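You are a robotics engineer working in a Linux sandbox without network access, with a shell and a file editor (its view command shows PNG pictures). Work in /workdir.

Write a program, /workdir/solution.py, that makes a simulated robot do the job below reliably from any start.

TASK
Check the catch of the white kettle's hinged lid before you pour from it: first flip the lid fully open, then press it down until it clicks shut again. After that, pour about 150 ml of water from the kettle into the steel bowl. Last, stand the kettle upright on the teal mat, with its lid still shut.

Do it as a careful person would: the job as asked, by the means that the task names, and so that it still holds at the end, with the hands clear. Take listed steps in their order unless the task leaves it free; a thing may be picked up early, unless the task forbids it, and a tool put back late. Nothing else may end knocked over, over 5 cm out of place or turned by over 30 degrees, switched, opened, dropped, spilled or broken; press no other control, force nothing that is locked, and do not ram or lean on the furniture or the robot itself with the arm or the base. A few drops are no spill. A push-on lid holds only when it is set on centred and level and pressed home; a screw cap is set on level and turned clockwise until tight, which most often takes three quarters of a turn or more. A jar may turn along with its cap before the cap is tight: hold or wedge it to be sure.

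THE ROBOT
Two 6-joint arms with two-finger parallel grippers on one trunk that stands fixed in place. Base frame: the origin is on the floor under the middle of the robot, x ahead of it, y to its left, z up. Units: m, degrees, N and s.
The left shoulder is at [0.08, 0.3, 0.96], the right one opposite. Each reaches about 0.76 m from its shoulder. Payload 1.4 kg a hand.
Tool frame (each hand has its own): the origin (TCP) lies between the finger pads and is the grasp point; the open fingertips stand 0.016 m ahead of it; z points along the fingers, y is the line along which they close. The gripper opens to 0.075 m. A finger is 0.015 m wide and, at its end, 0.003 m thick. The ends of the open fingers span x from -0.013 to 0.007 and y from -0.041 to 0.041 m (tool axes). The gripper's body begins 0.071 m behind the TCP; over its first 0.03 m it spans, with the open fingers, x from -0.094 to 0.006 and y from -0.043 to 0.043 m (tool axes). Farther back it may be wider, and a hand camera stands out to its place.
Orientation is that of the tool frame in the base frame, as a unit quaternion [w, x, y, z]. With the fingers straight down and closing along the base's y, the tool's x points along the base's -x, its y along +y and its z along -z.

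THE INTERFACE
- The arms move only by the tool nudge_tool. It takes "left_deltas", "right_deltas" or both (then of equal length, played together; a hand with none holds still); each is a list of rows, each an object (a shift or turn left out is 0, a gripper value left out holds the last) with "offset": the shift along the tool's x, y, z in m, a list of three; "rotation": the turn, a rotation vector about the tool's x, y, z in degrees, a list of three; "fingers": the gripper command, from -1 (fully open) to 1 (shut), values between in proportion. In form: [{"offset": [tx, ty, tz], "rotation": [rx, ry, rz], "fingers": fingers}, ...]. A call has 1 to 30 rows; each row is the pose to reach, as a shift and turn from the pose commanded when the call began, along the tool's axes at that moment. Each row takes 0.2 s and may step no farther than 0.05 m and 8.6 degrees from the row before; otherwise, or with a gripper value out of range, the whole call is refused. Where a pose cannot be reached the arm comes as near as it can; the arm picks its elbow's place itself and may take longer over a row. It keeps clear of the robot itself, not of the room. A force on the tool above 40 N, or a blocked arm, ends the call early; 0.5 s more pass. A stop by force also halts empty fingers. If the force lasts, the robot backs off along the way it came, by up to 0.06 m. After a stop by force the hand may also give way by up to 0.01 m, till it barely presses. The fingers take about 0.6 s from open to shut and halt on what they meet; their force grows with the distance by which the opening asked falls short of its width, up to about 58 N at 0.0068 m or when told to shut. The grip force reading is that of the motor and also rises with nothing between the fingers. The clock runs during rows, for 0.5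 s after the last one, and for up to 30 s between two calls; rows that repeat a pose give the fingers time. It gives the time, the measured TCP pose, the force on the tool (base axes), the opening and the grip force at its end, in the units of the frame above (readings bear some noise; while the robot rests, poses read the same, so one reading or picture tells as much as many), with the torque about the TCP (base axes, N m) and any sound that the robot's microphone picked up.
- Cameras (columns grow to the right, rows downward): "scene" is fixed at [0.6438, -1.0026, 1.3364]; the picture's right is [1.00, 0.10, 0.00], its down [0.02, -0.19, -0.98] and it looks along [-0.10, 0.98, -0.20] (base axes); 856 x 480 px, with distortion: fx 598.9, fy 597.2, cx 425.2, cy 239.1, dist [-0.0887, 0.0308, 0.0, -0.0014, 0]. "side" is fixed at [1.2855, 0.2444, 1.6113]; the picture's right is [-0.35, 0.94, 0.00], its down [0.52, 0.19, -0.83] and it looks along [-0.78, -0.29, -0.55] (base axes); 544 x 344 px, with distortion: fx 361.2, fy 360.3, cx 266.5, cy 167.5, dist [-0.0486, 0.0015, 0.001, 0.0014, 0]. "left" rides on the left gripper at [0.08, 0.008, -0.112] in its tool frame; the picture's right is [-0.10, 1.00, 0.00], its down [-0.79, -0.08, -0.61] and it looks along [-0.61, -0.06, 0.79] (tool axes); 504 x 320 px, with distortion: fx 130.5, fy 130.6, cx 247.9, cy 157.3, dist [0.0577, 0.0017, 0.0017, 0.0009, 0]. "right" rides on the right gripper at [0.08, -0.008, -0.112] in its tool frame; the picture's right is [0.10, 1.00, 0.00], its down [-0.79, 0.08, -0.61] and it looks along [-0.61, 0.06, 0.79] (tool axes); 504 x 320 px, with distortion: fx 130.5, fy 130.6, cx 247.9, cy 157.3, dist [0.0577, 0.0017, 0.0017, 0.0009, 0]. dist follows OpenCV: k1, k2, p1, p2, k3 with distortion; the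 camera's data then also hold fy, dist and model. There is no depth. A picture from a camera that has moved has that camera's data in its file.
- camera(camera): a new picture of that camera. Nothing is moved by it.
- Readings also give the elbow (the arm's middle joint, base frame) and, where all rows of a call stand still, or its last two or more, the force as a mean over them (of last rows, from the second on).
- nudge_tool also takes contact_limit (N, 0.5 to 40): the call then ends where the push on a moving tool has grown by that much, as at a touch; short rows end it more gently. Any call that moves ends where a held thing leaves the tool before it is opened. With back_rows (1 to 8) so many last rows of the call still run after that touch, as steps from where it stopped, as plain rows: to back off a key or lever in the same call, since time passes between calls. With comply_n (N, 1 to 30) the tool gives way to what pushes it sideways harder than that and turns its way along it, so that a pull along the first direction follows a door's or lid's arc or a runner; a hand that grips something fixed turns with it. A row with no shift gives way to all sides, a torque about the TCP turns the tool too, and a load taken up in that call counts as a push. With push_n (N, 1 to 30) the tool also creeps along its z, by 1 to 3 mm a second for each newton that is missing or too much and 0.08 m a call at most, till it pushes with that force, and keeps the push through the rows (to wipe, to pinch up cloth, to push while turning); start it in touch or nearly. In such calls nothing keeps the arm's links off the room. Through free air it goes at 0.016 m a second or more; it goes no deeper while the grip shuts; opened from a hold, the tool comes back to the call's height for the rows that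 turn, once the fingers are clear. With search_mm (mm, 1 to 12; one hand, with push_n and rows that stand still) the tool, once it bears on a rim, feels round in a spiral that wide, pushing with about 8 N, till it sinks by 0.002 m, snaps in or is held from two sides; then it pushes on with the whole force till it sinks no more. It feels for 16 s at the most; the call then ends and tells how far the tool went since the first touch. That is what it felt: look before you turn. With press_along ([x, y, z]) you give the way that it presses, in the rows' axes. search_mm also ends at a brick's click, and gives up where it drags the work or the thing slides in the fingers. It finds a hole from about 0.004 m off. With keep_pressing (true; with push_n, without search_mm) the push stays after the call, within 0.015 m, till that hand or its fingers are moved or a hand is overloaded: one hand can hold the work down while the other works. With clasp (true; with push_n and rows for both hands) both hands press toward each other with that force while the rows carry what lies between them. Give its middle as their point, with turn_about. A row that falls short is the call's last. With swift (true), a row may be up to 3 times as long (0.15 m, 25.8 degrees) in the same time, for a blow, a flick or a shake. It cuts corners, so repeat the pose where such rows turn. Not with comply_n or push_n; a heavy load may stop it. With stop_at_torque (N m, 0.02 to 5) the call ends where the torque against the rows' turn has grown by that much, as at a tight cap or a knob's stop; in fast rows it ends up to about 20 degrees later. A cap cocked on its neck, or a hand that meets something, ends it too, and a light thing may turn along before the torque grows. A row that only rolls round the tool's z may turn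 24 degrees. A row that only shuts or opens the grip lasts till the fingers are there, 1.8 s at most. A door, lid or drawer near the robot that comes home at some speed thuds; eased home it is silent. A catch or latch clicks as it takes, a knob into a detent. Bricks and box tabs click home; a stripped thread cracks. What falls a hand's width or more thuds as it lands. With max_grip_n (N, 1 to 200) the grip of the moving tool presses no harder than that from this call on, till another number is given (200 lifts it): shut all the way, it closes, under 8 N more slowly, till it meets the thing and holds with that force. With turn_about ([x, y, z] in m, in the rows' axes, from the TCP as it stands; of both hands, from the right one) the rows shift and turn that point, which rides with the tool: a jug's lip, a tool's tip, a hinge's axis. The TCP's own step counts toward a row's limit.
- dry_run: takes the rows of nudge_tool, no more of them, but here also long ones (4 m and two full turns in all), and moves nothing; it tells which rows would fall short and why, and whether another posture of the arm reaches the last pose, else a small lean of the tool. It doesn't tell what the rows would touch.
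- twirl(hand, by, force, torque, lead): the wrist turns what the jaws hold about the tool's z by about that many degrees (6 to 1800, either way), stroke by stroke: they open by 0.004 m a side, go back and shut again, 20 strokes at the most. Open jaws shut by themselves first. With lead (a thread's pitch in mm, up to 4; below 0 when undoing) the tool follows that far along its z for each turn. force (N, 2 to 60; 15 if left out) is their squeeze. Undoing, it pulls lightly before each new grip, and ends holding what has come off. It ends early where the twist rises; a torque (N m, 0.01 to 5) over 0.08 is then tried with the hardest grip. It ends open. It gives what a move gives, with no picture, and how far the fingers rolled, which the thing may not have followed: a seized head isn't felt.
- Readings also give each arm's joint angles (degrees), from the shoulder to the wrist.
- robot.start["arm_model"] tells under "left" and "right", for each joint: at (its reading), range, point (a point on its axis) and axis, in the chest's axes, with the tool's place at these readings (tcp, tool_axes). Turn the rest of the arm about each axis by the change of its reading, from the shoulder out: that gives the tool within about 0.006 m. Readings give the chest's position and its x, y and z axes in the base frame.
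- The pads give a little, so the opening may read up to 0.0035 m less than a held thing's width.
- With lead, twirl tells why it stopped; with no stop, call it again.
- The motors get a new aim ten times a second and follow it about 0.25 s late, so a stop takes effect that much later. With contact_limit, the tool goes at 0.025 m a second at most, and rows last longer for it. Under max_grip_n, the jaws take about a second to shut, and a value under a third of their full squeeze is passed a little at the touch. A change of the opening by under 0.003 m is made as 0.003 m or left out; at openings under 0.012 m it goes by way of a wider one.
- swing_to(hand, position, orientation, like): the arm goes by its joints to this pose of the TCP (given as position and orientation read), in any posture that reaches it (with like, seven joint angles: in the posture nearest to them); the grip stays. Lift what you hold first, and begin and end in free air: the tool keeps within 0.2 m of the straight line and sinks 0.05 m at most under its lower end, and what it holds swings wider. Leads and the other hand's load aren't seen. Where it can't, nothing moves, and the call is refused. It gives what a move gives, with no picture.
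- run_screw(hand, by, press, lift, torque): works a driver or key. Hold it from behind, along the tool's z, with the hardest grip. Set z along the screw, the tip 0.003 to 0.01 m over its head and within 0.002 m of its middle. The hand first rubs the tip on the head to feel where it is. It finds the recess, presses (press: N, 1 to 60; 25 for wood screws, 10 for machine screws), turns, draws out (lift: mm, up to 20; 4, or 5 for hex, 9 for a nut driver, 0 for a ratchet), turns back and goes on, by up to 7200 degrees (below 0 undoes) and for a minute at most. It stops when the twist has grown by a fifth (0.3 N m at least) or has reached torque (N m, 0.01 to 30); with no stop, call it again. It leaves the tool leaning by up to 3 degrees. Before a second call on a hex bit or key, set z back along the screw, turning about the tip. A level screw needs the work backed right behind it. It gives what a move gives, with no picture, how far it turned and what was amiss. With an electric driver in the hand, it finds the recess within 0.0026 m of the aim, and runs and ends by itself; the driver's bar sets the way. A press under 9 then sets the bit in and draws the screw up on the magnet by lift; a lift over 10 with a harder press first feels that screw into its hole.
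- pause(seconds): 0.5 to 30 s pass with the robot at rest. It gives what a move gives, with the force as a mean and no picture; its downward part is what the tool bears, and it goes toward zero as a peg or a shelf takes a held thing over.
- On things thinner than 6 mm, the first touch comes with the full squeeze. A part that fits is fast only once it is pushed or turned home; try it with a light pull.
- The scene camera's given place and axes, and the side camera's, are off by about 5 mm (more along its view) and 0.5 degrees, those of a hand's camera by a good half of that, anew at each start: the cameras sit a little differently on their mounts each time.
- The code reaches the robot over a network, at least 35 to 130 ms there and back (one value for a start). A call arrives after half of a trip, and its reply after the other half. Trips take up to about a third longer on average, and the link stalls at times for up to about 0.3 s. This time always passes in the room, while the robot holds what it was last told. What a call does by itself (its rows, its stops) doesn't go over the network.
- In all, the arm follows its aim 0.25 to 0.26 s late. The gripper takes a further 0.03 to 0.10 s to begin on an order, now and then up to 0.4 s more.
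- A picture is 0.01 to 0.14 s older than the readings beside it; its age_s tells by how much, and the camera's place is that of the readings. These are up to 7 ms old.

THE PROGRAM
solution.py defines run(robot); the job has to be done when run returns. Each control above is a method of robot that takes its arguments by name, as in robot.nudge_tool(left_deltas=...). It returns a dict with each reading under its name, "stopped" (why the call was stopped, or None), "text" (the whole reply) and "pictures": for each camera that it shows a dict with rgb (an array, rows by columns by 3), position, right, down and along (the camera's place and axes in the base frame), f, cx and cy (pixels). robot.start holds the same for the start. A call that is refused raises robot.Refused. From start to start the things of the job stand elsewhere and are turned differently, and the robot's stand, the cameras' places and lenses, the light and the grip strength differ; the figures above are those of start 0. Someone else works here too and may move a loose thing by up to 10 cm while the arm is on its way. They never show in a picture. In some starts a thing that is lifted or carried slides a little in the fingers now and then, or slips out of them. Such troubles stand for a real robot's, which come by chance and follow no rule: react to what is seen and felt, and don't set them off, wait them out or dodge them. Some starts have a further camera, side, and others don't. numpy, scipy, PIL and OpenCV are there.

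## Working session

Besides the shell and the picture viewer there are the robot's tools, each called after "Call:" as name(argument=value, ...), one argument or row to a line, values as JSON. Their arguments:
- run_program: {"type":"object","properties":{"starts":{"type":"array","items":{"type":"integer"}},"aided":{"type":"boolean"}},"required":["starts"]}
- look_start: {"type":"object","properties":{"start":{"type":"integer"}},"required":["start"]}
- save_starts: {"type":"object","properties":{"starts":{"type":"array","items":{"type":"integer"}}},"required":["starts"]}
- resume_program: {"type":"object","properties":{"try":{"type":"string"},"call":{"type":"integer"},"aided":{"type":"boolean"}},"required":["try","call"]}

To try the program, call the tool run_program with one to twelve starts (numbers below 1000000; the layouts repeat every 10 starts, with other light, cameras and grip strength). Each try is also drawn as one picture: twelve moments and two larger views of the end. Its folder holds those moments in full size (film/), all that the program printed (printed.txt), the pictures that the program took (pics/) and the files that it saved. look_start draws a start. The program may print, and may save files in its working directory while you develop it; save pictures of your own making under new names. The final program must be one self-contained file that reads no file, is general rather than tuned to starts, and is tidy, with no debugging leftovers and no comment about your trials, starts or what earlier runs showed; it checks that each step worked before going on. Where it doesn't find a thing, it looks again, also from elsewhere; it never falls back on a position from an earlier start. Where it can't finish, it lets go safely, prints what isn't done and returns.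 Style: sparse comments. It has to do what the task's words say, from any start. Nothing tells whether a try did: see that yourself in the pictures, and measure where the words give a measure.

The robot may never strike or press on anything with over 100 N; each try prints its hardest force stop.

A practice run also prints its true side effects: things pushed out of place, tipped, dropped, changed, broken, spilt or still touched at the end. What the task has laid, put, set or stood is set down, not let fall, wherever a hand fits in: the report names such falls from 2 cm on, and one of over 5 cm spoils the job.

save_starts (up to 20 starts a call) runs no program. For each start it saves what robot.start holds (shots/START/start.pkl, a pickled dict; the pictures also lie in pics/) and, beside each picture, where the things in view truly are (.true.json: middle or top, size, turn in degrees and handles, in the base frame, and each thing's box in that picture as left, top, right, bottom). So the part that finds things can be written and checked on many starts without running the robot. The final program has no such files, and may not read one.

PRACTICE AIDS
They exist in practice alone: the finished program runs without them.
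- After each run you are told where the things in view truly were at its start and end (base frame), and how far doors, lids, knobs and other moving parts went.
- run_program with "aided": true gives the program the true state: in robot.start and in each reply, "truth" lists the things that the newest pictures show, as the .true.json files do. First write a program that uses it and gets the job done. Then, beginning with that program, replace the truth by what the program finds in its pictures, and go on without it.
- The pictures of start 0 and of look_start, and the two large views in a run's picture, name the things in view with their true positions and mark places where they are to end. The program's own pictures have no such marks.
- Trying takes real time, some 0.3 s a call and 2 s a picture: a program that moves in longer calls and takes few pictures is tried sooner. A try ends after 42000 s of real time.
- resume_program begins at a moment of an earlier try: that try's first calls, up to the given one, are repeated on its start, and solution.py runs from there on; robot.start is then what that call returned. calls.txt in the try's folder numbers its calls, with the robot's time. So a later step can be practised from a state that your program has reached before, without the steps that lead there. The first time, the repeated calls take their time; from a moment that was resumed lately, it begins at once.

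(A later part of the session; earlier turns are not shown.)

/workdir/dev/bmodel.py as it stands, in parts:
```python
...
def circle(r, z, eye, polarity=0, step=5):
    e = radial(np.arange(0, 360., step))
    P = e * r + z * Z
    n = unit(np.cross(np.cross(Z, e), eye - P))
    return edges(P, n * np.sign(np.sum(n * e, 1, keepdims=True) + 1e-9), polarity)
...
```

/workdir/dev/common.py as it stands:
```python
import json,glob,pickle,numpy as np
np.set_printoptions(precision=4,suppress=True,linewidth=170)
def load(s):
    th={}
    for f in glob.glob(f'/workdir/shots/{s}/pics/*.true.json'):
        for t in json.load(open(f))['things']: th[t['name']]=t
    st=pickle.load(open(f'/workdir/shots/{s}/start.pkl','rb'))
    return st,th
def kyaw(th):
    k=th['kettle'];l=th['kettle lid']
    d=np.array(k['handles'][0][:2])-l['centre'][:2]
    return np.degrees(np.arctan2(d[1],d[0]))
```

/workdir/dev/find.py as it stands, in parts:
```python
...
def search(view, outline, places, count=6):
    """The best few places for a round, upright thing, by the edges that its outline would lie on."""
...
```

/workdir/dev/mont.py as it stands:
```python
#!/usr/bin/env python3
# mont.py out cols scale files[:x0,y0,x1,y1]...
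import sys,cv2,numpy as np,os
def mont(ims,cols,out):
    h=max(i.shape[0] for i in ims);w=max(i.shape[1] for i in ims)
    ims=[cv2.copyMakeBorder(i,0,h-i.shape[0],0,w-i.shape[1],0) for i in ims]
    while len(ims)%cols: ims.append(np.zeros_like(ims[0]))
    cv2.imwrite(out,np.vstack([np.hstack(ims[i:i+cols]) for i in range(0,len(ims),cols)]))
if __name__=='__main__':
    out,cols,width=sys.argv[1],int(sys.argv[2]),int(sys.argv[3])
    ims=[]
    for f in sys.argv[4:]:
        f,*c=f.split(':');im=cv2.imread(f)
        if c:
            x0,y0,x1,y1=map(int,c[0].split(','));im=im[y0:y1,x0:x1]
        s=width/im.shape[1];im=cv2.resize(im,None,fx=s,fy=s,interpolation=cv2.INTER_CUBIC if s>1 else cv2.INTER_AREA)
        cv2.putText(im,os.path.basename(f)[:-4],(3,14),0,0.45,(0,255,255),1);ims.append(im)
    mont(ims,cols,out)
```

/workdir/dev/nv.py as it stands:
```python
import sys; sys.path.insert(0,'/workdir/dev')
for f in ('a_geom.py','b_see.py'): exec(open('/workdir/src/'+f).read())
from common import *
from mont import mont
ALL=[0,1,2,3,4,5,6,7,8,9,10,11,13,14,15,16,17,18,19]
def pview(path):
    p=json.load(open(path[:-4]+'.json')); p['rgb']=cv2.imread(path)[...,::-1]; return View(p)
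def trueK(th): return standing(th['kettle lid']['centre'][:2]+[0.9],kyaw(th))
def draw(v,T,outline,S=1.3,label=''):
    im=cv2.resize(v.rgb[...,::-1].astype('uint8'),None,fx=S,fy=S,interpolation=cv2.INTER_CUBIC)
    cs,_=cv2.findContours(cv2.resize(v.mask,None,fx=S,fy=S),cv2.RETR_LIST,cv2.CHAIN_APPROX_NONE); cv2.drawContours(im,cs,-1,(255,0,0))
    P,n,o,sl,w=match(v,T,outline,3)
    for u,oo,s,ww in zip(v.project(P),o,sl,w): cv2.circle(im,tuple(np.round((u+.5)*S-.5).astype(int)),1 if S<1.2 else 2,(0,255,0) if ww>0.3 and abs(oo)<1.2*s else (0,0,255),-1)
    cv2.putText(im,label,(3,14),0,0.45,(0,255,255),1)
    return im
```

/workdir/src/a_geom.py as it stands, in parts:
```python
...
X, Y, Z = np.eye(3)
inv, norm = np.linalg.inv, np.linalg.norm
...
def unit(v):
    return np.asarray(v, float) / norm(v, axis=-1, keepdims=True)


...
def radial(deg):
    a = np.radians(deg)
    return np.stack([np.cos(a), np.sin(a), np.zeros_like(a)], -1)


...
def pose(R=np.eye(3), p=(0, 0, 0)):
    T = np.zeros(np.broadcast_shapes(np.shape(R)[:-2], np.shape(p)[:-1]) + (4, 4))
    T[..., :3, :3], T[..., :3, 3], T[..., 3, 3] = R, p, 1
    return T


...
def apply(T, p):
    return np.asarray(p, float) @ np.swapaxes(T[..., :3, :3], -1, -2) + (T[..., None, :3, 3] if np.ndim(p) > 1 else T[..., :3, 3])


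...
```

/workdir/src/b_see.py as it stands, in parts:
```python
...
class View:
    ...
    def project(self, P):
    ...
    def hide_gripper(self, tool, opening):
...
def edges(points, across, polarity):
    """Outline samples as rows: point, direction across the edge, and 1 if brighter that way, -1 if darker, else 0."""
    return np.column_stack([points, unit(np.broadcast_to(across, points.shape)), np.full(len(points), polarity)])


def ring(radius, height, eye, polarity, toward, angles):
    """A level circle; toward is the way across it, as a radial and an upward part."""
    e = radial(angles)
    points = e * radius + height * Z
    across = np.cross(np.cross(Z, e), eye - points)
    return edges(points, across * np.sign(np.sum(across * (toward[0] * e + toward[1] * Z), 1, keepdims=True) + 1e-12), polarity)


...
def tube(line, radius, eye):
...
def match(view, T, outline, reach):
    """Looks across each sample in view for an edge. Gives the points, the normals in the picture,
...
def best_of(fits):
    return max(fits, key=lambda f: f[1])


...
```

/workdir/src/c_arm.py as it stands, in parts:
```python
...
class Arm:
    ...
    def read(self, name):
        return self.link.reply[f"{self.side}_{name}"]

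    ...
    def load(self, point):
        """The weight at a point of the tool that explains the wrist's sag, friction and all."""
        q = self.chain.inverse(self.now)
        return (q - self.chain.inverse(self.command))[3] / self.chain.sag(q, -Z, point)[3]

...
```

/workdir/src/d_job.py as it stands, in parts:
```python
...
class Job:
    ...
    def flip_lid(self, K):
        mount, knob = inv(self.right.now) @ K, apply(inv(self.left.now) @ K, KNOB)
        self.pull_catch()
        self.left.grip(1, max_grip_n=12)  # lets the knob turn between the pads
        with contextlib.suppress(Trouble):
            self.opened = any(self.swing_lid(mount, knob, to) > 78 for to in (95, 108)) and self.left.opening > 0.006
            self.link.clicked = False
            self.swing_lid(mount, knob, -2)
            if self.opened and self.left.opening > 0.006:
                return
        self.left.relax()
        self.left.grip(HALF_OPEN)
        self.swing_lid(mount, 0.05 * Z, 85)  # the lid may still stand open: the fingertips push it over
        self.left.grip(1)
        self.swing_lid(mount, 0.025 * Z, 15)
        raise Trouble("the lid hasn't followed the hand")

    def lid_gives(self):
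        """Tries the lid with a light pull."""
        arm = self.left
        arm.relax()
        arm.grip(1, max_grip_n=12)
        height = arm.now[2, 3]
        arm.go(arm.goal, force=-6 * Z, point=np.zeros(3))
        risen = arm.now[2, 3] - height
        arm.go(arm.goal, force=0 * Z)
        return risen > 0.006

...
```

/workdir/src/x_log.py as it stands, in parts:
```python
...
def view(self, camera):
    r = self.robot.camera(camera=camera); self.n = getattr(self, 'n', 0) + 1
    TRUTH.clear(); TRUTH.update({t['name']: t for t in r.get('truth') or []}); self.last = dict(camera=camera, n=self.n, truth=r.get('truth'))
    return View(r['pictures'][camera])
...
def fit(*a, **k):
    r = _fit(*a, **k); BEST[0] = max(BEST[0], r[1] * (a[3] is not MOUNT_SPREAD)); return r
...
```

```bash
cd /workdir; for s in 143 145 146 147 149 153; do echo "== $s"; awk '/swung -2/{c=1} c' runs/037_start$s/log.txt | grep "go l\|heard" | awk '{for(i=1;i<=NF;i++) if($i=="F") printf "%s:%s ", $(i+1), $(i+5); if ($0 ~ /heard/) printf "CLICK "} END{print ""}'; done
```

```text
== 143
0.0:1.1244] -6.0:1.1300] 0.0:1.1291] 4.0:1.1232] 8.0:1.1219] 12.0:1.1189] CLICK 16.0:1.1169] 0.0:1.1212] 0.0:1.1211] -6.0:1.1228] 0.0:1.1211] 0.0:1.1211] 
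== 145
0.0:1.1348] -6.0:1.1396] 0.0:1.1357] 4.0:1.1339] 8.0:1.1317] CLICK 12.0:1.1275] 0.0:1.1316] 0.0:1.1314] -6.0:1.1331] 0.0:1.1315] 0.0:1.1316] 
== 146
0.0:1.1318] -6.0:1.1387] 0.0:1.1353] 4.0:1.1309] 8.0:1.1292] 12.0:1.1275] 16.0:1.1256] CLICK 20.0:1.1207] 0.0:1.1286] 0.0:1.1286] -6.0:1.1301] 0.0:1.1285] 0.0:1.1282] 
== 147
0.0:1.1229] -6.0:1.1276] 0.0:1.1268] 4.0:1.1227] 8.0:1.1205] 12.0:1.1183] CLICK 16.0:1.1155] 0.0:1.1196] 0.0:1.1194] -6.0:1.1208] 0.0:1.1197] 0.0:1.1196] 
== 149
0.0:1.1345] -6.0:1.1435] 0.0:1.1411] 4.0:1.1333] 8.0:1.1316] 12.0:1.1292] 16.0:1.1278] CLICK 20.0:1.1225] 0.0:1.1309] 0.0:1.1309] -6.0:1.1324] 0.0:1.1311] 0.0:1.1310] 
== 153
0.0:1.1248] -6.0:1.1310] 0.0:1.1298] 4.0:1.1235] 8.0:1.1224] 12.0:1.1205] CLICK 16.0:1.1168] 0.0:1.1210] 0.0:1.1210] -6.0:1.1223] 0.0:1.1211] 0.0:1.1209] 
```

```bash
cd /workdir; sed -i 's/return risen > 0.006/return risen > 0.003/' src/d_job.py; grep -h "swung 95\|swung 108" runs/03[4567]*/log.txt | cut -c19-170 | sort -k5 -n | head -12; grep -h "swung 95\|swung 108" runs/03[4567]*/log.txt | cut -c19-170 | sort -k5 -n | tail -3;  grep -B3 -A3 "swung 95" runs/037_start146/log.txt | cut -c1-200
```

```text
 swung 95 est 81.9 gaps 0.0232 0.0209 errL [ 9. -3.  4.] errR [ 7.  1. -2.] F [0. 0. 0.] [0. 0. 0.]  lid 82.0 [0.404, 0.083, 1.157] yaw 147.0 tilt 1 foo
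 swung 95 est 81.9 gaps 0.0233 0.0209 errL [12. -5. 15.] errR [2. 1. 0.] F [0. 0. 0.] [0. 0. 0.]  lid 79.3 [0.441, 0.214, 1.156] yaw 165.0 tilt 0 foot 0
 swung 95 est 82.1 gaps 0.0232 0.0206 errL [ 8. -4. 14.] errR [ 5. -2. -2.] F [0. 0. 0.] [0. 0. 0.]  lid 82.0 [0.412, 0.138, 1.157] yaw 132.0 tilt 1 foo
 swung 95 est 82.2 gaps 0.0232 0.0212 errL [ 9. -5. 15.] errR [2. 1. 0.] F [0. 0. 0.] [0. 0. 0.]  lid 82.0 [0.403, 0.135, 1.157] yaw 132.0 tilt 1 foot 0
 swung 95 est 82.4 gaps 0.0235 0.0209 errL [ 8. -4. 14.] errR [ 5. -2. -0.] F [0. 0. 0.] [0. 0. 0.]  lid 82.0 [0.433, 0.176, 1.157] yaw 165.0 tilt 1 foo
 swung 95 est 83.0 gaps 0.0233 0.0209 errL [10. -2.  8.] errR [ 3.  1. -1.] F [0. 0. 0.] [0. 0. 0.]  lid 82.0 [0.4, 0.177, 1.157] yaw 160.0 tilt 1 foot 
 swung 95 est 83.3 gaps 0.0231 0.0207 errL [ 7. -4. 18.] errR [ 9. -2. -1.] F [0. 0. 0.] [0. 0. 0.]  lid 82.0 [0.444, 0.186, 1.157] yaw 157.0 tilt 1 foo
 swung 95 est 83.3 gaps 0.0232 0.0211 errL [10. -3. 10.] errR [ 8. -2. -1.] F [0. 0. 0.] [0. 0. 0.]  lid 82.0 [0.442, 0.209, 1.157] yaw 170.0 tilt 1 foo
 swung 95 est 83.3 gaps 0.0234 0.021 errL [ 9. -4. 15.] errR [6. 0. 0.] F [0. 0. 0.] [0. 0. 0.]  lid 82.0 [0.428, 0.191, 1.156] yaw 166.0 tilt 1 foot 0.
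 swung 95 est 83.3 gaps 0.0235 0.0205 errL [ 8. -0.  6.] errR [ 9. -0. -1.] F [0. 0. 0.] [0. 0. 0.]  lid 82.0 [0.404, 0.168, 1.157] yaw 163.0 tilt 1 foo
 swung 95 est 83.8 gaps 0.023 0.022 errL [ 7. -3.  5.] errR [ 2. -4. -4.] F [0. 0. 0.] [0. 0. 0.]  lid 82.0 [0.369, 0.198, 1.157] yaw 155.0 tilt 1 foot 
 swung 95 est 83.8 gaps 0.0233 0.0209 errL [ 9. -1.  7.] errR [ 6. -0. -2.] F [0. 0. 0.] [0. 0. 0.]  lid 82.0 [0.402, 0.174, 1.157] yaw 161.0 tilt 1 foo
] swung 95 est 85.1 gaps 0.0234 0.0209 errL [ 4. -6.  8.] errR [ 6. -2.  2.] F [0. 0. 0.] [0. 0. 0.]  lid 82.0 [0.397, 0.127, 1.157] yaw 148.0 tilt 1 fo
] swung 95 est 85.4 gaps 0.0232 0.0205 errL [ 7. -2.  7.] errR [ 1.  4. -3.] F [0. 0. 0.] [0. 0. 0.]  lid 82.0 [0.407, 0.211, 1.157] yaw 149.0 tilt 1 fo
] swung 95 est 85.5 gaps 0.0232 0.021 errL [ 7. -8.  6.] errR [ 1. -2. -4.] F [0. 0. 0.] [0. 0. 0.]  lid 82.0 [0.408, 0.112, 1.156] yaw 165.0 tilt 1 foo
[  80.5   119 #84]      go l F -20.0 at [0.4992 0.1989 1.1546] err [-4. -2. 32.] lag [ 0.2  3.4  4.1 15.7  0.4 -0.8] 0.0228
[  81.6   121 #85]      go l F 0.0 at [0.4958 0.1991 1.1490] err [-3.  0. -6.] lag [ 0.2  0.4 -0.3  1.6  0.4 -0.3] 0.0227
[  85.7   129 #91] popped gaps 0.0227 0.0209 errL [-3.  0. -6.] errR [3. 0. 0.] F [0. 0. 0.] [0. 0. 0.]  lid 19.8 [0.485, 0.202, 1.118] yaw 165.0 tilt 0 foot 0.9
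[  89.2   136 #94] swung 95 est 81.9 gaps 0.0233 0.0209 errL [12. -5. 15.] errR [2. 1. 0.] F [0. 0. 0.] [0. 0. 0.]  lid 79.3 [0.441, 0.214, 1.156] yaw 165.0 tilt 0 foot 0.899
[  92.1   141 #96] swung -2 est 6.5 gaps 0.0232 0.0208 errL [ 0. -2. 12.] errR [2. 0. 0.] F [0. 0. 0.] [0. 0. 0.]  lid 2.7 [0.488, 0.201, 1.101] yaw 165.0 tilt 0 foot 0.9
[  94.2   144 #98]      go l F 0.0 at [0.5058 0.1974 1.1318] err [-0.  0.  1.] lag [-0.0  0.1 -0.3  0.3 -0.0 -0.0] 0.0227
[  96.2   147 #100]      go l F -6.0 at [0.5043 0.1982 1.1387] err [-2.  1.  8.] lag [-0.2  1.3  0.9  5.3  0.1 -0.0] 0.0232
```

```bash
cd /workdir; sed -i 's/> 78 for to in (95, 108))/> 81 for to in (102, 112))/' src/d_job.py; cd dev; cat t_water.py; cat t_dose.py; for s in 120 121 142 124 125 126 127 128 129 119 100; do echo $s $(ls ../runs/033_start$s/pics/*right.png | tail -1) $(grep -h "DISC\|DOSE" ../runs/033_start$s/log.txt); done
```

```text
from dv import *
import sys
B=np.array([float(x) for x in sys.argv[1].split(',')]+[0.9]); ims=[]
for f in sys.argv[2:]:
    v=pview(f); res=[]
    for i in range(25):
        d=np.random.RandomState(i).randn(3)*0.012
        res.append(fit([v],bowl_outline,pose(np.eye(3),B),[.02,.02,.02,3,3,.01],reaches=(10,6,4,3,2,2),start=pose(np.eye(3),B+d),centre=(0,0,.12)))
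    T,q,n=max(res,key=lambda r:r[1])
    out=lambda e:np.concatenate([bowl_outline(e),circle(0.055,0.002,e,0,4)])
    T,q,n=max([fit([v],out,T,[.005,.005,.005,3,3,.01],reaches=(rr,4,3,2,2),centre=(0,0,.12)) for rr in (12,8,4)],key=lambda r:r[1]); print(f,q,n,T[:3,3],T[:3,2])
    ims.append(overlay(v,T,out,centre=(0,0,.05),half=130))
    a,r=np.meshgrid(np.arange(0,360,360/420),np.linspace(0.09,0.04,420))
    z=np.maximum(np.interp(r,BOWL[:,0]-0.001,BOWL[:,1]),0)+0.001
    im=sample(v.rgb.astype('float32'),v.project(apply(T,(radial(a)*r[...,None]+z[...,None]*Z).reshape(-1,3)).reshape(420,420,3)))
    tint=np.log((im[...,2]+im[...,1]+10)/(2*im[...,0]+10)); tint=cv2.GaussianBlur(tint,(0,0),sigmaX=5,sigmaY=1)
    g=cv2.cvtColor(np.clip(128+(tint-np.median(tint))*700,0,255).astype('uint8'),cv2.COLOR_GRAY2BGR)
    im=((im[...,::-1]/255)**0.7*255).astype('uint8').copy()
    for m in (im,g):
        for rr in range(45,90,5):
            y=int((90-rr)/50*419); cv2.line(m,(0,y),(12,y),(0,255,255)); cv2.line(m,(205,y),(215,y),(0,255,255)); cv2.putText(m,str(rr),(14,y+4),0,0.35,(0,255,255))
        ims.append(m)
mont(ims,3,'/tmp/m.png')
import sys; sys.path.insert(0,'/workdir/dev')
for f in ('a_geom.py','b_see.py','c_arm.py','d_job.py'): exec(open('/workdir/src/'+f).read())
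from common import *
import time
class Fake:
    class Refused(Exception): pass
    def __init__(s,st,rng,onset,slope,k,noise): s.start=dict(st); s.t=0; s.out=0; s.__dict__.update(rng=rng,onset=onset,slope=slope,k=k,noise=noise); s.tilt=64; s.z=0; s.maxt=0; s.log=[]
    def swing_to(s,hand,position,orientation,like):
        ch=s.job.right.chain; qc=np.delete(like,2); held=s.job.held; q=qc
        side=np.sign(position[2]-s.z) ; s.z=position[2]
        for _ in range(4): q=qc+ch.sag(q,-(10.8-s.out*WATER)*Z,apply(inv(held),mass_centre(s.tilt)))
        tilt=np.degrees(np.arccos((ch.forward(q)@inv(held))[2,2]))
        for t in np.linspace(s.tilt,tilt,8):
            ex=max(s.slope*(t-s.onset)-s.out,0); s.out+=min(ex,0.1*s.k*ex*(ex/50)**0.5)
        s.tilt=tilt; s.t+=0.8; s.maxt=max(s.maxt,tilt)
        w=10.8-s.out*WATER+0.55*side+s.rng.normal()*s.noise
        for _ in range(4): q=qc+ch.sag(q,-w*Z,apply(inv(held),mass_centre(s.tilt)))
        T=ch.forward(q); s.log.append((s.t,tilt,s.out,s.job.poured))
        return {'right_position':T[:3,3],'right_orientation':np.roll(Rotation.from_matrix(T[:3,:3]).as_quat(),1),'text':'','stopped':None,'time_s':s.t}
st,th=load(2); rng=np.random.default_rng(0)
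def one(onset,slope,k,noise):
    r=Fake(st,rng,onset,slope,k,noise); j=Job(r); r.job=j
    j.bowl=np.array([.546,-.155,.9]); j.holder=j.right; j.held=handle_grasp('right')[0]; j.right.force=-11*Z
    j.check_grip=lambda:None; j.bowl_has_moved=lambda:False
    j.dose(-75,150); return r,j
if __name__=='__main__':
  t0=time.time(); r,j=one(83,17,0.4,0.25); print(np.round(r.log,1).tolist(),time.time()-t0)
  for k in (0.1,0.25,0.6,2):
    for onset,slope in ((70,20),(80,17),(88,14)):
        R=[one(onset,slope,k,0.25) for _ in range(8)]
        o=np.array([r.out for r,j in R]); e=np.array([j.poured-r.out for r,j in R])
        print(k,onset,slope,'out',o.mean().round(),o.std().round(),o.min().round(),o.max().round(),'est err',e.mean().round(),e.std().round(),'time',np.mean([r.t for r,j in R]).round(),'maxtilt',np.mean([r.maxt for r,j in R]).round())
120 ../runs/033_start120/pics/362_right.png DOSE 164 ml, weight 10.39, max tilt 90.1, bobs 45, real 3794 [ 294.7 6175 #335] DISC 335 [ 0.500 -0.244 0.900] 0.27
121 ../runs/033_start121/pics/281_right.png DOSE 188 ml, weight 9.57, max tilt 95.8, bobs 47, real 3597 [ 218.1 7491 #260] DISC 260 [ 0.496 -0.246 0.900] 0.27
142 ../runs/033_start142/pics/346_right.png DOSE 156 ml, weight 9.66, max tilt 93.4, bobs 45, real 3707 [ 270.6 10075 #321] DISC 321 [ 0.547 -0.157 0.900] 0.27
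124 ../runs/033_start124/pics/258_right.png DOSE 196 ml, weight 9.07, max tilt 93.6, bobs 46, real 3585 [ 201.3 7220 #237] DISC 237 [ 0.510 -0.350 0.900] 0.27
125 ../runs/033_start125/pics/316_right.png DOSE 184 ml, weight 8.80, max tilt 95.8, bobs 47, real 3571 [ 229.0 8969 #294] DISC 294 [ 0.455 -0.210 0.900] 0.27
126 ../runs/033_start126/pics/329_right.png DOSE 136 ml, weight 9.45, max tilt 92.6, bobs 46, real 3888 [ 276.0 9405 #303] DISC 303 [ 0.489 -0.249 0.900] 0.27
127 ../runs/033_start127/pics/329_right.png DOSE 156 ml, weight 9.70, max tilt 91.7, bobs 45, real 3611 [ 257.7 7691 #302] DISC 302 [ 0.466 -0.223 0.900] 0.27
128 ../runs/033_start128/pics/339_right.png DOSE 163 ml, weight 9.16, max tilt 93.9, bobs 57, real 4526 [ 257.1 9211 #316] DISC 316 [ 0.567 -0.164 0.900] 0.26
129 ../runs/033_start129/pics/296_right.png DOSE 151 ml, weight 8.84, max tilt 92.9, bobs 48, real 3934 [ 225.2 8604 #274] DISC 274 [ 0.650 -0.174 0.900] 0.27
119 ../runs/033_start119/pics/436_right.png DOSE 144 ml, weight 8.17, max tilt 92.8, bobs 69, real 5755 [ 357.1 7734 #409] DISC 409 [ 0.643 -0.169 0.900] 0.27
100 ../runs/033_start100/pics/345_right.png DOSE 145 ml, weight 10.68, max tilt 90.7, bobs 46, real 3034 [ 280.9 3309 #320] DISC 320 [ 0.497 -0.247 0.900] 0.27
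```

```bash
cd /workdir/dev; python3 - <<'EOF'
import cv2,numpy as np,glob
ims=[]
for s in (120,121,142,124,125,126,127,128,129,119,100):
    f=sorted(glob.glob(f'../runs/033_start{s}/pics/*right.png'))[-1]
    im=cv2.imread(f); cv2.putText(im,str(s),(4,16),0,0.6,(0,255,255),2); ims.append(im)
ims.append(ims[0]*0)
cv2.imwrite('/tmp/o.png',np.vstack([np.hstack(ims[i:i+3]) for i in range(0,12,3)]))
EOF
python3 - <<'EOF'
import pickle,numpy as np,cv2
W,H=520,300; ims=[]
for s in (120,121,142,124,125,126,127,128,129,119,100):
    B=pickle.load(open(f'/workdir/runs/033_start{s}/bobs.pkl','rb'))
    t=np.array([b['t'] for b in B]); t-=t[0]; L=np.array([b['load'] for b in B]); T=np.array([b['tilt'] for b in B]); S=np.array([b['side'] for b in B])
    fr=np.mean(L[:10]*S[:10]); L0=L[:10].mean(); y=(L0-(L-fr*S))/0.00981
    im=np.full((H,W,3),255,np.uint8); X=lambda t:int(20+t*7.3); Y=lambda v:int(H-50-v)
    for v in (0,50,100,150,200): cv2.line(im,(0,Y(v)),(W,Y(v)),(200,200,200) if v!=150 else (0,180,0))
    for i in range(len(t)):
        cv2.circle(im,(X(t[i]),Y(y[i])),3,(0,0,255) if S[i]>0 else (255,0,0),-1); cv2.circle(im,(X(t[i]),Y((T[i]-60)*5)),2,(0,0,0),-1)
    cv2.putText(im,f"{s} L0 {L0:.2f} fr {fr:.2f}",(4,16),0,0.5,(0,0,0)); ims.append(im)
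ims.append(ims[0]*0)
cv2.imwrite('/tmp/p.png',np.vstack([np.hstack(ims[i:i+3]) for i in range(0,12,3)]))
EOF
```

```text
(no output)
```

View /tmp/o.png

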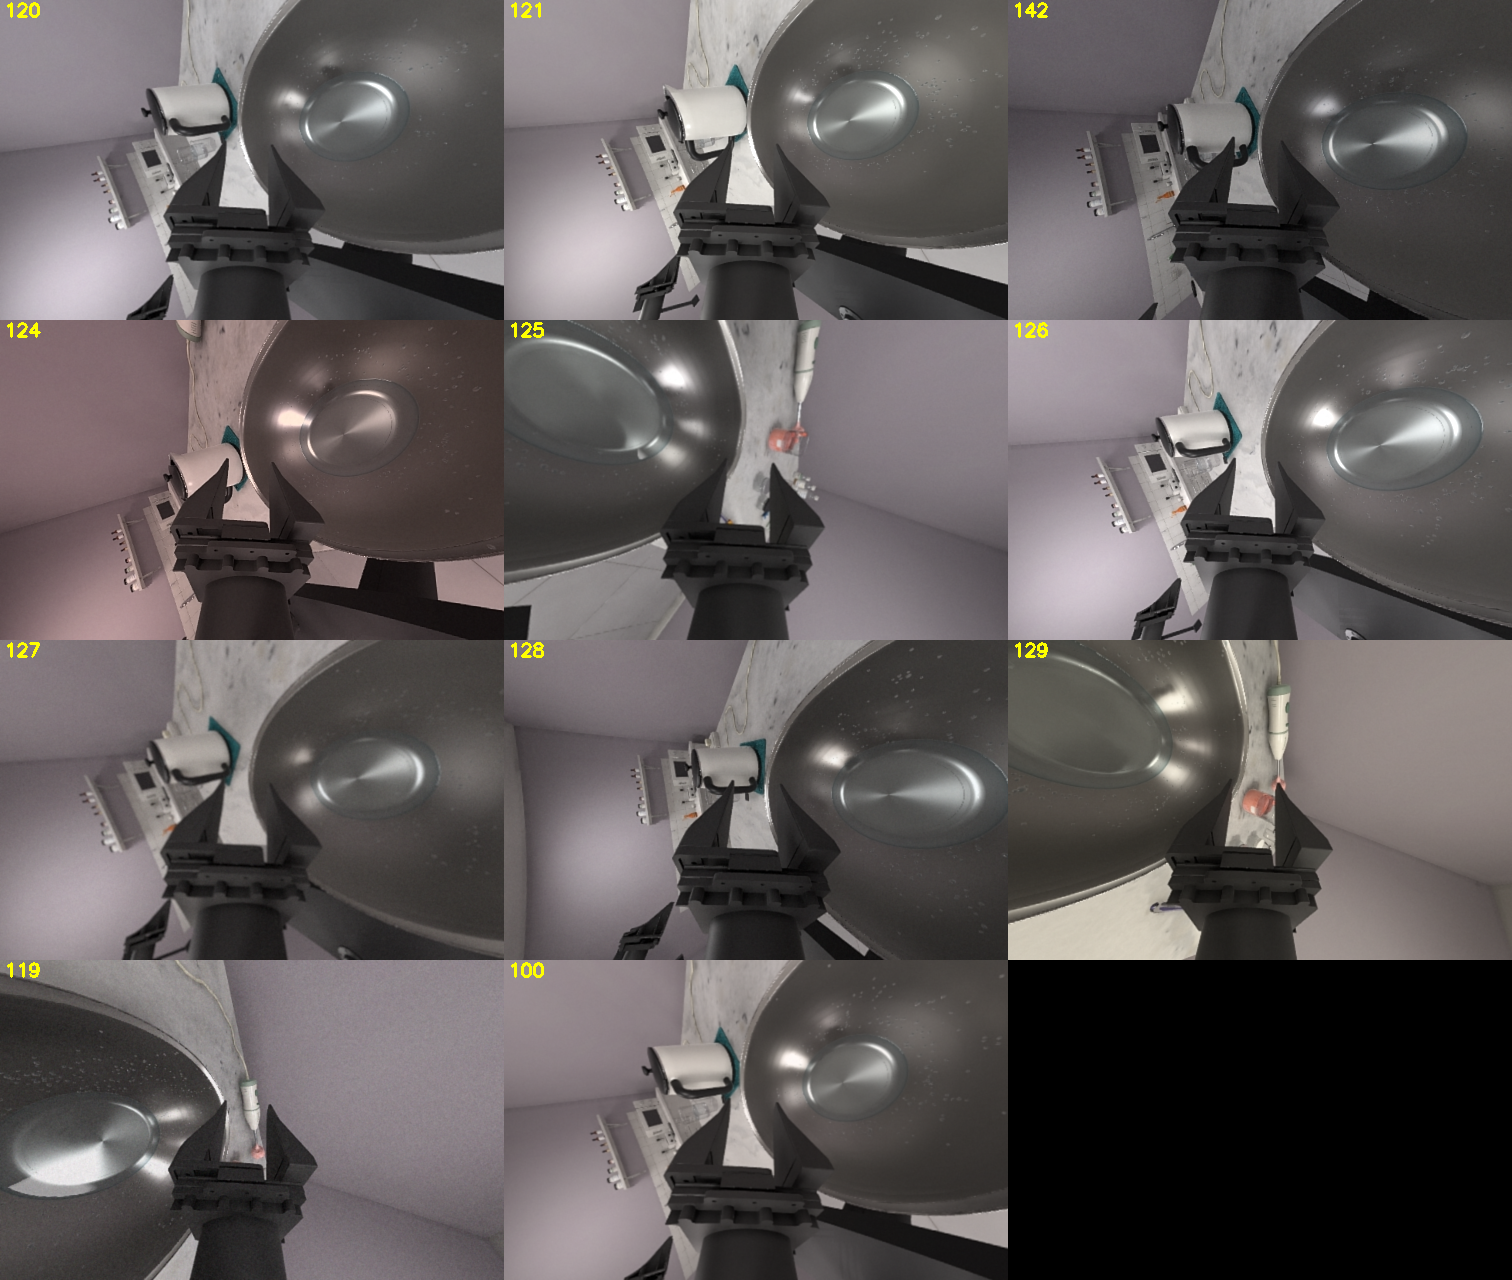

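View /tmp/p.png

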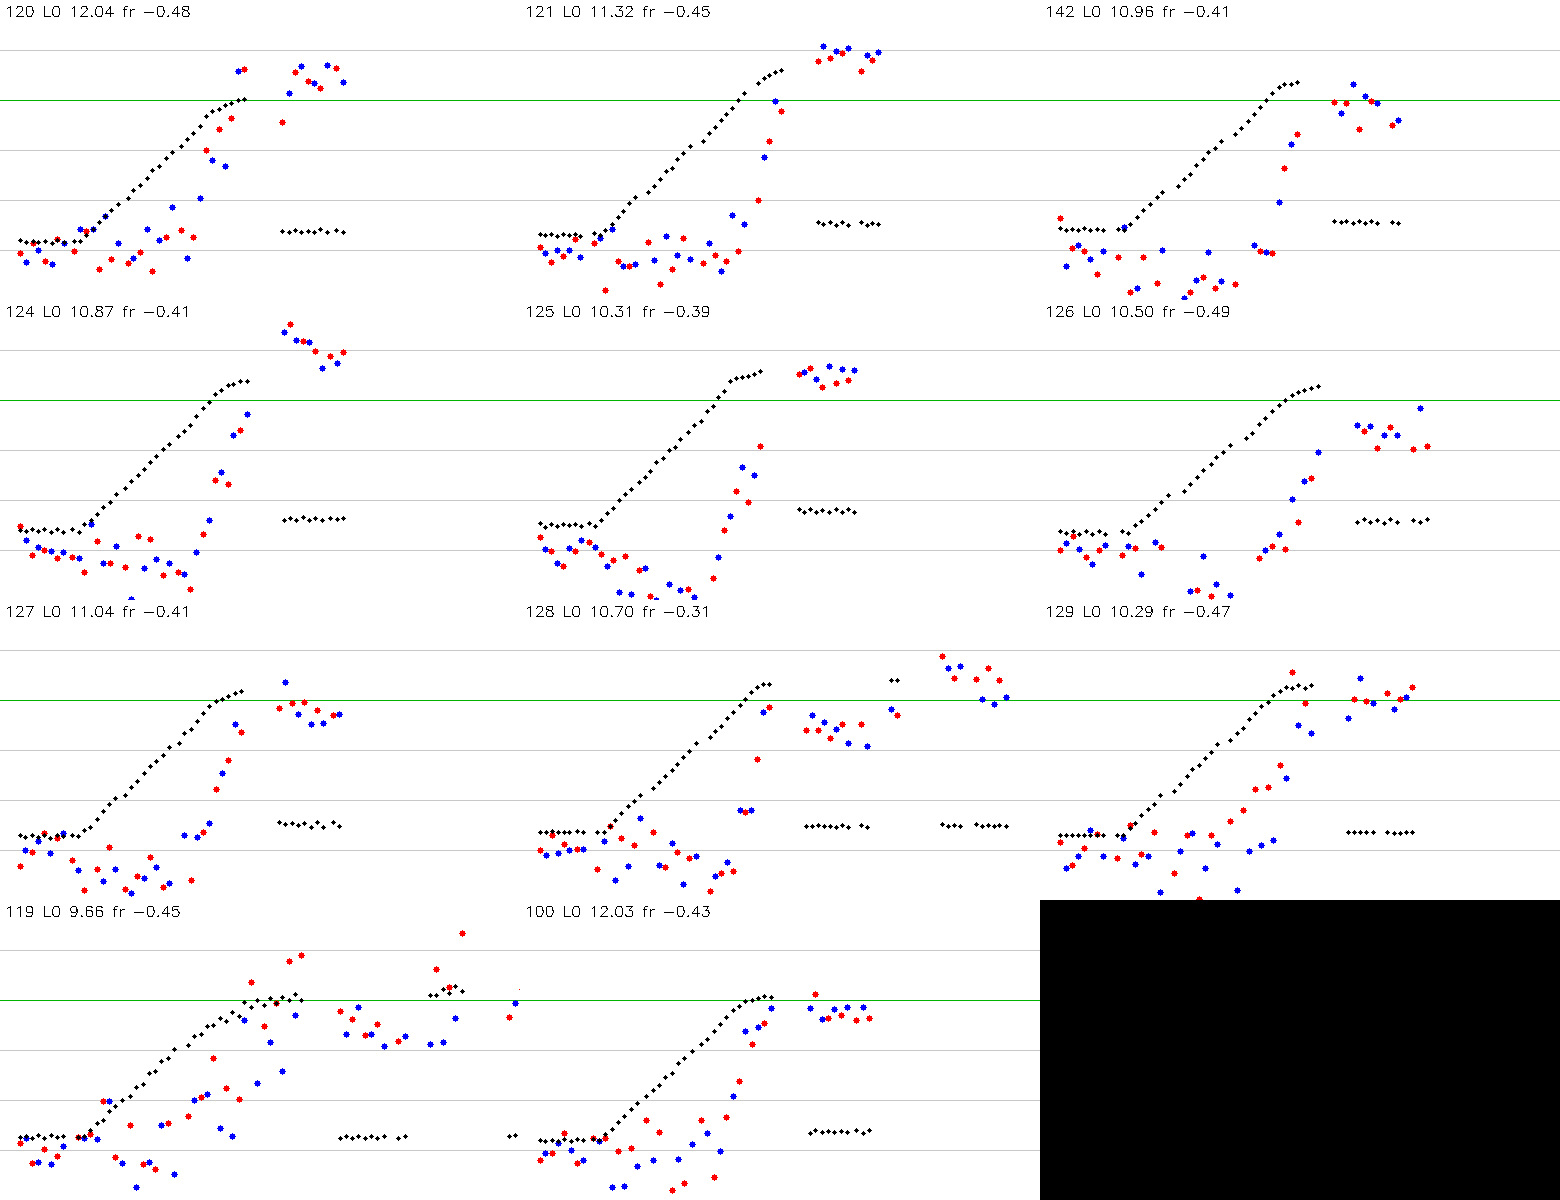

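```bash
cd /workdir/dev; cat bmodel.py | head -30; python3 - <<'EOF'
import cv2,numpy as np,glob
ims=[]
for s,(x,y) in ((121,(358,115)),(126,(398,120)),(128,(410,152)),(100,(352,118)),(125,(80,80)),(119,(85,185))):
    f=sorted(glob.glob(f'../runs/033_start{s}/pics/*right.png'))[-1]
    im=cv2.copyMakeBorder(cv2.imread(f),100,100,100,100,0)[y+100-70:y+100+70,x+100-95:x+100+95]
    im=cv2.resize(im,None,fx=4,fy=4,interpolation=cv2.INTER_CUBIC); im=((im/255)**0.7*255).astype('uint8'); cv2.putText(im,str(s),(4,16),0,0.6,(0,255,255),2); ims.append(im)
cv2.imwrite('/tmp/o.png',np.vstack([np.hstack(ims[i:i+2]) for i in range(0,6,2)]))
EOF
```

```text
BOWL = np.array([(0.0563, 0), (0.0696, 0.012), (0.0882, 0.03), (0.0986, 0.042), (0.1065, 0.055), (0.1128, 0.07), (0.1172, 0.085), (0.1195, 0.1), (0.1207, 0.112)])
def circle(r, z, eye, polarity=0, step=5):
    e = radial(np.arange(0, 360., step))
    P = e * r + z * Z
    n = unit(np.cross(np.cross(Z, e), eye - P))
    return edges(P, n * np.sign(np.sum(n * e, 1, keepdims=True) + 1e-9), polarity)
def bowl_outline(eye):
    z = np.linspace(0.002, 0.11, 24)
    inner, foot = circle(0.1229, 0.12, eye), circle(0.0563, 0, eye)
    facing = radial(np.arange(0, 360., 5)) @ unit(eye * [1, 1, 0])
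    steep = eye[2] > 1.2 * np.hypot(*eye[:2])
    parts = [circle(0.13, 0.1235, eye), inner if steep else inner[facing < 0.3]]
    if not steep:
        parts += [limb(np.column_stack([np.interp(z, BOWL[:, 1], BOWL[:, 0]), z]), eye, 0), foot[facing > 0.6]]
    return np.concatenate(parts)
```

View /tmp/o.png

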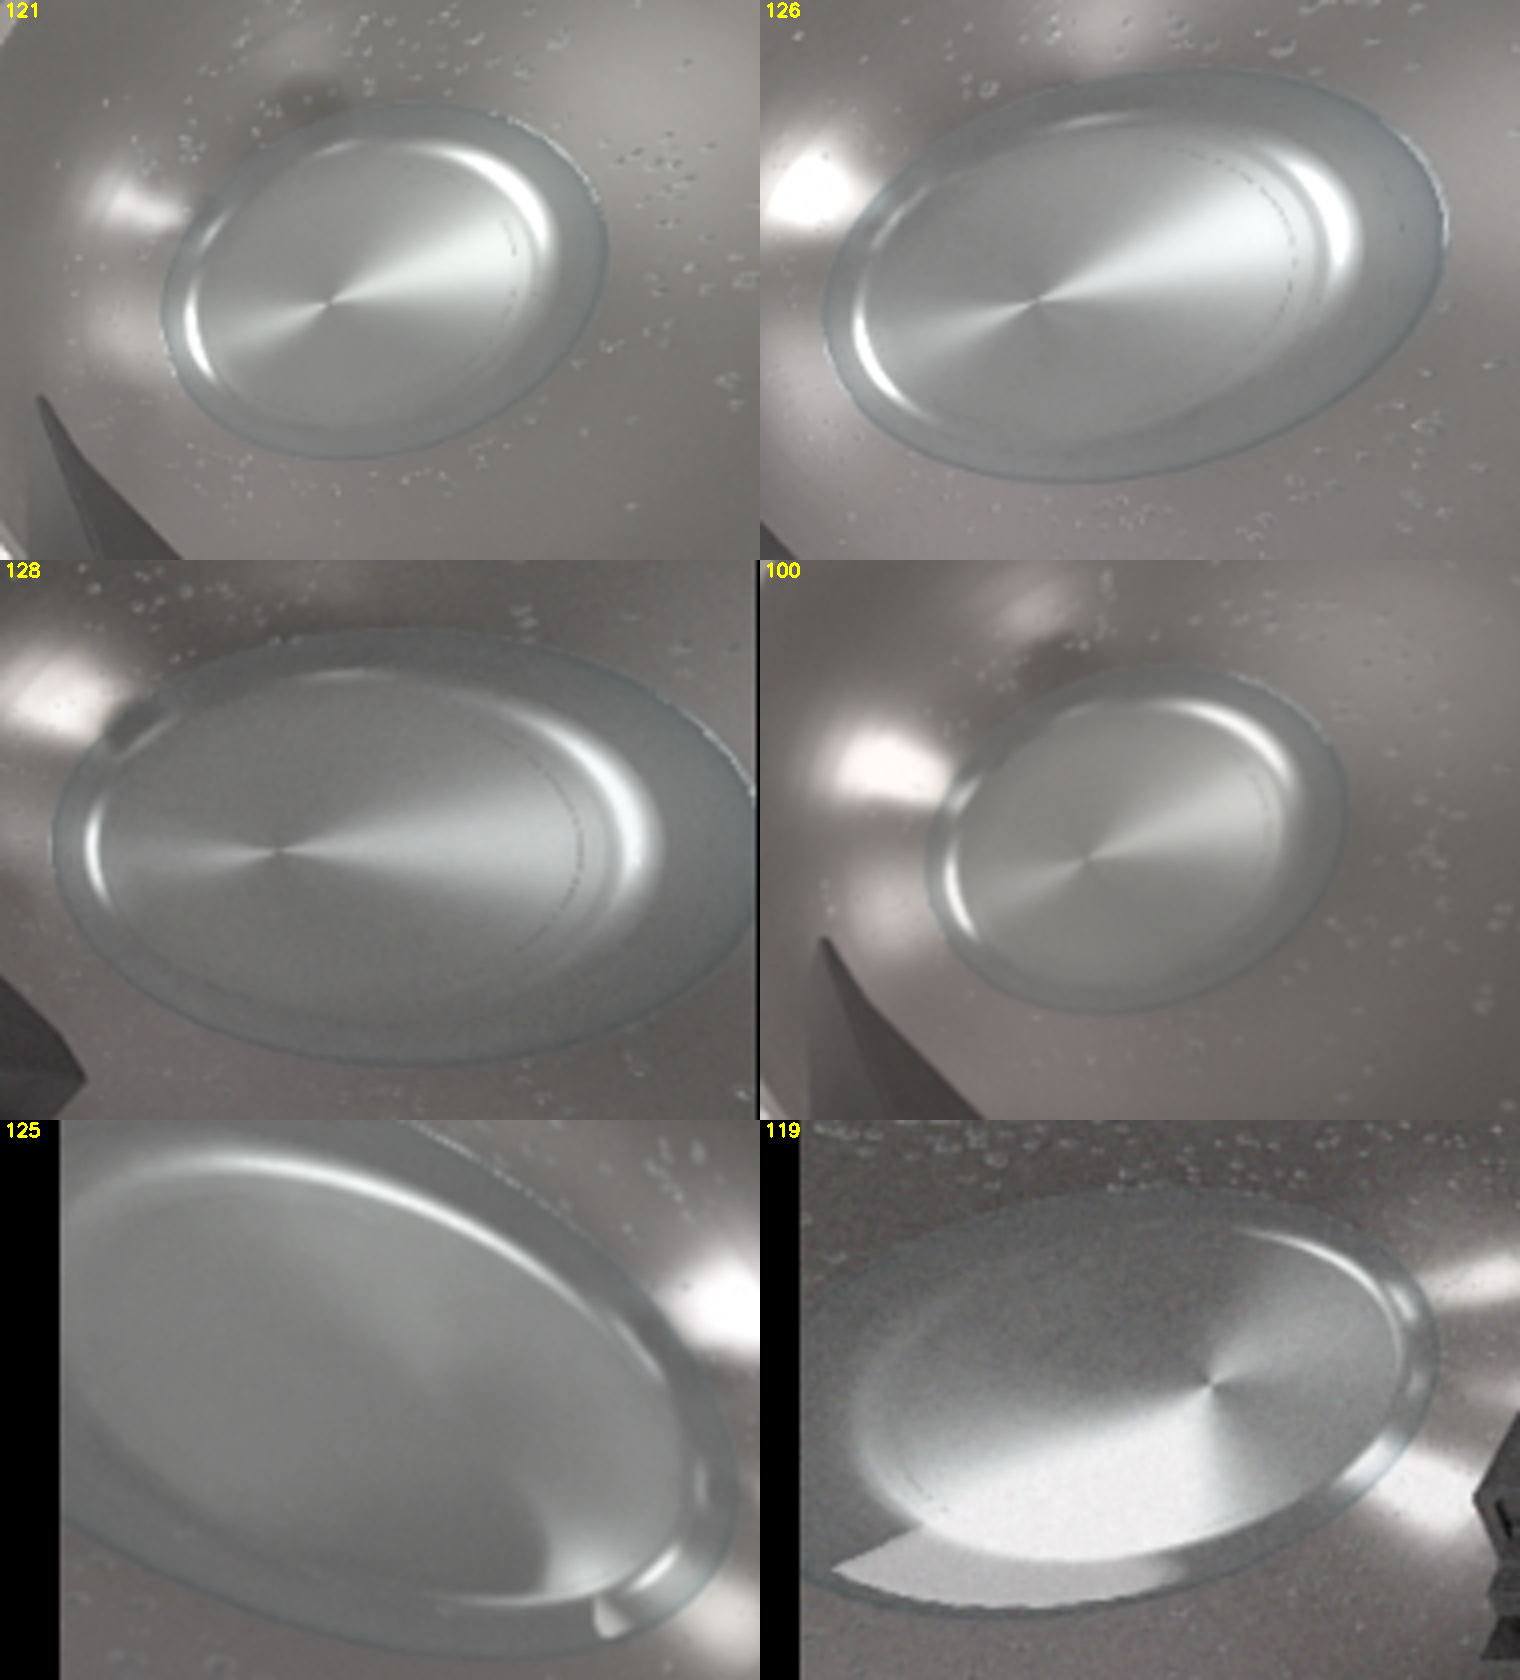

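```bash
cd /workdir/dev; cat > t_disc.py <<'EOF'
# t_disc.py run [starts]: water volume from the last right-hand picture
import sys; sys.path.insert(0,'/workdir/dev')
from nv import *
import glob, re
from scipy.optimize import least_squares
PROF=np.array([(0.0563,0),(0.0696,0.012),(0.0882,0.03)])
def level(r): return np.interp(r,PROF[:,0]-0.001,PROF[:,1])
def volume(r):
    h=level(r); r0=0.0553; return np.pi*h*(r*r+r*r0+r0*r0)/3*1e6
def rim(eye):
    return tube(radial(np.arange(0,362,2.))*0.1265+0.1215*Z,0.0035,eye)
def outer(eye):
    e=radial(np.arange(0,360,2.)); c=e*0.1265+0.1215*Z; s=unit(eye-c); n=unit(np.cross(np.cross(Z,e),s)); n*=np.sign(np.sum(n*e,1,keepdims=True))
    return edges(c+0.0035*n,n,0)
def disc(r): return lambda eye: ring(r,level(r)+0.001,eye,-1,(1,0),np.arange(0,360,3.))
def measure(f,B,tool=None):
    v=pview(f)
    mt=np.array([[-0.79*0+0,0,0]])
    # gripper mask from the camera's own pose
    st=json.load(open(f[:-4]+'.json')); side='left' if 'left' in f else 'right'; sg=1 if side=='left' else -1
    C=pose(Rotation.from_matrix(np.array([[-0.1*sg,1,0],[-0.79,-0.08*sg,-0.61],[-0.61,-0.06*sg,0.79]]).T).as_matrix(),(0.08,0.008*sg,-0.112))
    v.hide_gripper(v.T@inv(C),0.049)
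    w=copy.deepcopy(v); c=cv2.GaussianBlur(v.rgb,(0,0),0.7); w.gray=(np.log((c[...,1]+c[...,2]+10)/(2*c[...,0]+10))*1.5).astype(np.float32)
    rng=np.random.default_rng(0)
    T,q=best_of([fit(v,outer,pose(p=B+rng.normal(size=3)*0.012),[.02,.02,.02,3,3,.01],(16,10,6,4,3,2,2),(0,0,.12)) for _ in range(25)])
    T2,q2=best_of([fit(w,disc(0.069),T@pose(p=rng.normal(size=3)*0.008),[.015,.015,.015,2,2,.01],(10,6,4,3,2,2),(0,0,.01)) for _ in range(25)])
    def pts(view,T,ol):
        P,n,o,sl,s=match(view,T,ol,2); return view.project(P)+n*o[:,None],n,s*np.exp(-0.5*(o/1.0)**2)
    (u1,n1,s1),(u2,n2,s2)=pts(v,T,outer),pts(w,T2,disc(0.069))
    def at(x): return T@pose(p=(0,0,.12))@pose(Rotation.from_rotvec([x[3],x[4],0]).as_matrix(),x[:3])@pose(p=(0,0,-.12))
    def dist(u,n,P):
        c=v.project(P); i=np.argmin(norm(c[None]-u[:,None],axis=2),1); t=unit(c[(i+1)%len(c)]-c[i-1]); nn=t[:,::-1]*[1,-1]; nn*=np.sign(np.sum(nn*n,1,keepdims=True))
        return np.sum((u-c[i])*nn,1)
    def res(x):
        A=at(x); eye=apply(inv(A),v.T[:3,3])
        return np.r_[dist(u1,n1,apply(A,outer(eye)[:,:3]))*s1,dist(u2,n2,apply(A,disc(x[5])(eye)[:,:3]))*s2,x[:3]/0.05,x[3:5]/0.2]
    r=least_squares(res,[0,0,0,0,0,0.069],loss='soft_l1',f_scale=0.4,x_scale=[.001]*3+[.01]*2+[.001]); x=r.x
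    sd=np.sqrt(np.diag(inv(r.jac.T@r.jac)))[5]*0.4
    im=draw(v,at(x),lambda e:np.concatenate([outer(e),disc(x[5])(e)]),1.0,f"{f.split('/')[-3]} {volume(x[5]):.0f} ml")
    return x[5],sd,q,q2,np.sqrt(np.mean(r.fun**2)),at(x),im
if __name__=='__main__':
    ims=[]
    for d in sorted(glob.glob(f'/workdir/runs/{sys.argv[1]}_start*')):
        log=open(d+'/log.txt').read(); m=re.search(r'DISC \d+ \[(.*?)\]',log)
        if not m: continue
        r,sd,q,q2,rms,T,im=measure(sorted(glob.glob(d+'/pics/*right.png'))[-1],np.array(m[1].split(),float)); ims.append(im)
        print(d.split('/')[-1],f"r {r*1000:.2f} +-{sd*1000:.2f} vol {volume(r):.0f} | q {q:.2f} {q2:.2f} rms {rms:.2f} up {np.round(T[:2,2],3)} |",re.findall(r'DOSE (\d+)',log),flush=True)
    mont(ims,3,'/tmp/o.png')
EOF
python3 t_disc.py 033
```

```text
033_start100 r 69.43 +-0.13 vol 157 | q 0.72 0.55 rms 1.49 up [-0.017  0.093] | ['145']
033_start119 r 69.91 +-0.12 vol 164 | q 0.98 0.60 rms 0.92 up [-0.085 -0.05 ] | ['144']
033_start120 r 70.69 +-0.11 vol 176 | q 0.71 0.63 rms 1.38 up [-0.015  0.092] | ['164']
033_start121 r 68.37 +-0.10 vol 142 | q 0.85 0.64 rms 0.20 up [0.018 0.045] | ['188']
033_start124 r 70.73 +-0.10 vol 176 | q 0.81 0.61 rms 0.23 up [ 0.018 -0.01 ] | ['196']
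033_start125 r 73.77 +-0.13 vol 224 | q 0.82 0.58 rms 0.27 up [-0.106 -0.126] | ['184']
033_start126 r 68.58 +-0.13 vol 145 | q 0.90 0.64 rms 0.78 up [-0.105 -0.286] | ['136']
033_start127 r 68.92 +-0.10 vol 150 | q 0.85 0.47 rms 0.28 up [-0.074  0.053] | ['156']
033_start128 r 72.34 +-0.10 vol 201 | q 0.91 0.55 rms 1.58 up [-0.055 -0.01 ] | ['163']
033_start129 r 73.43 +-0.11 vol 218 | q 0.83 0.67 rms 0.34 up [-0.056 -0.108] | ['151']
033_start142 r 68.87 +-0.09 vol 149 | q 0.83 0.69 rms 0.24 up [ 0.05  -0.018] | ['156']
```

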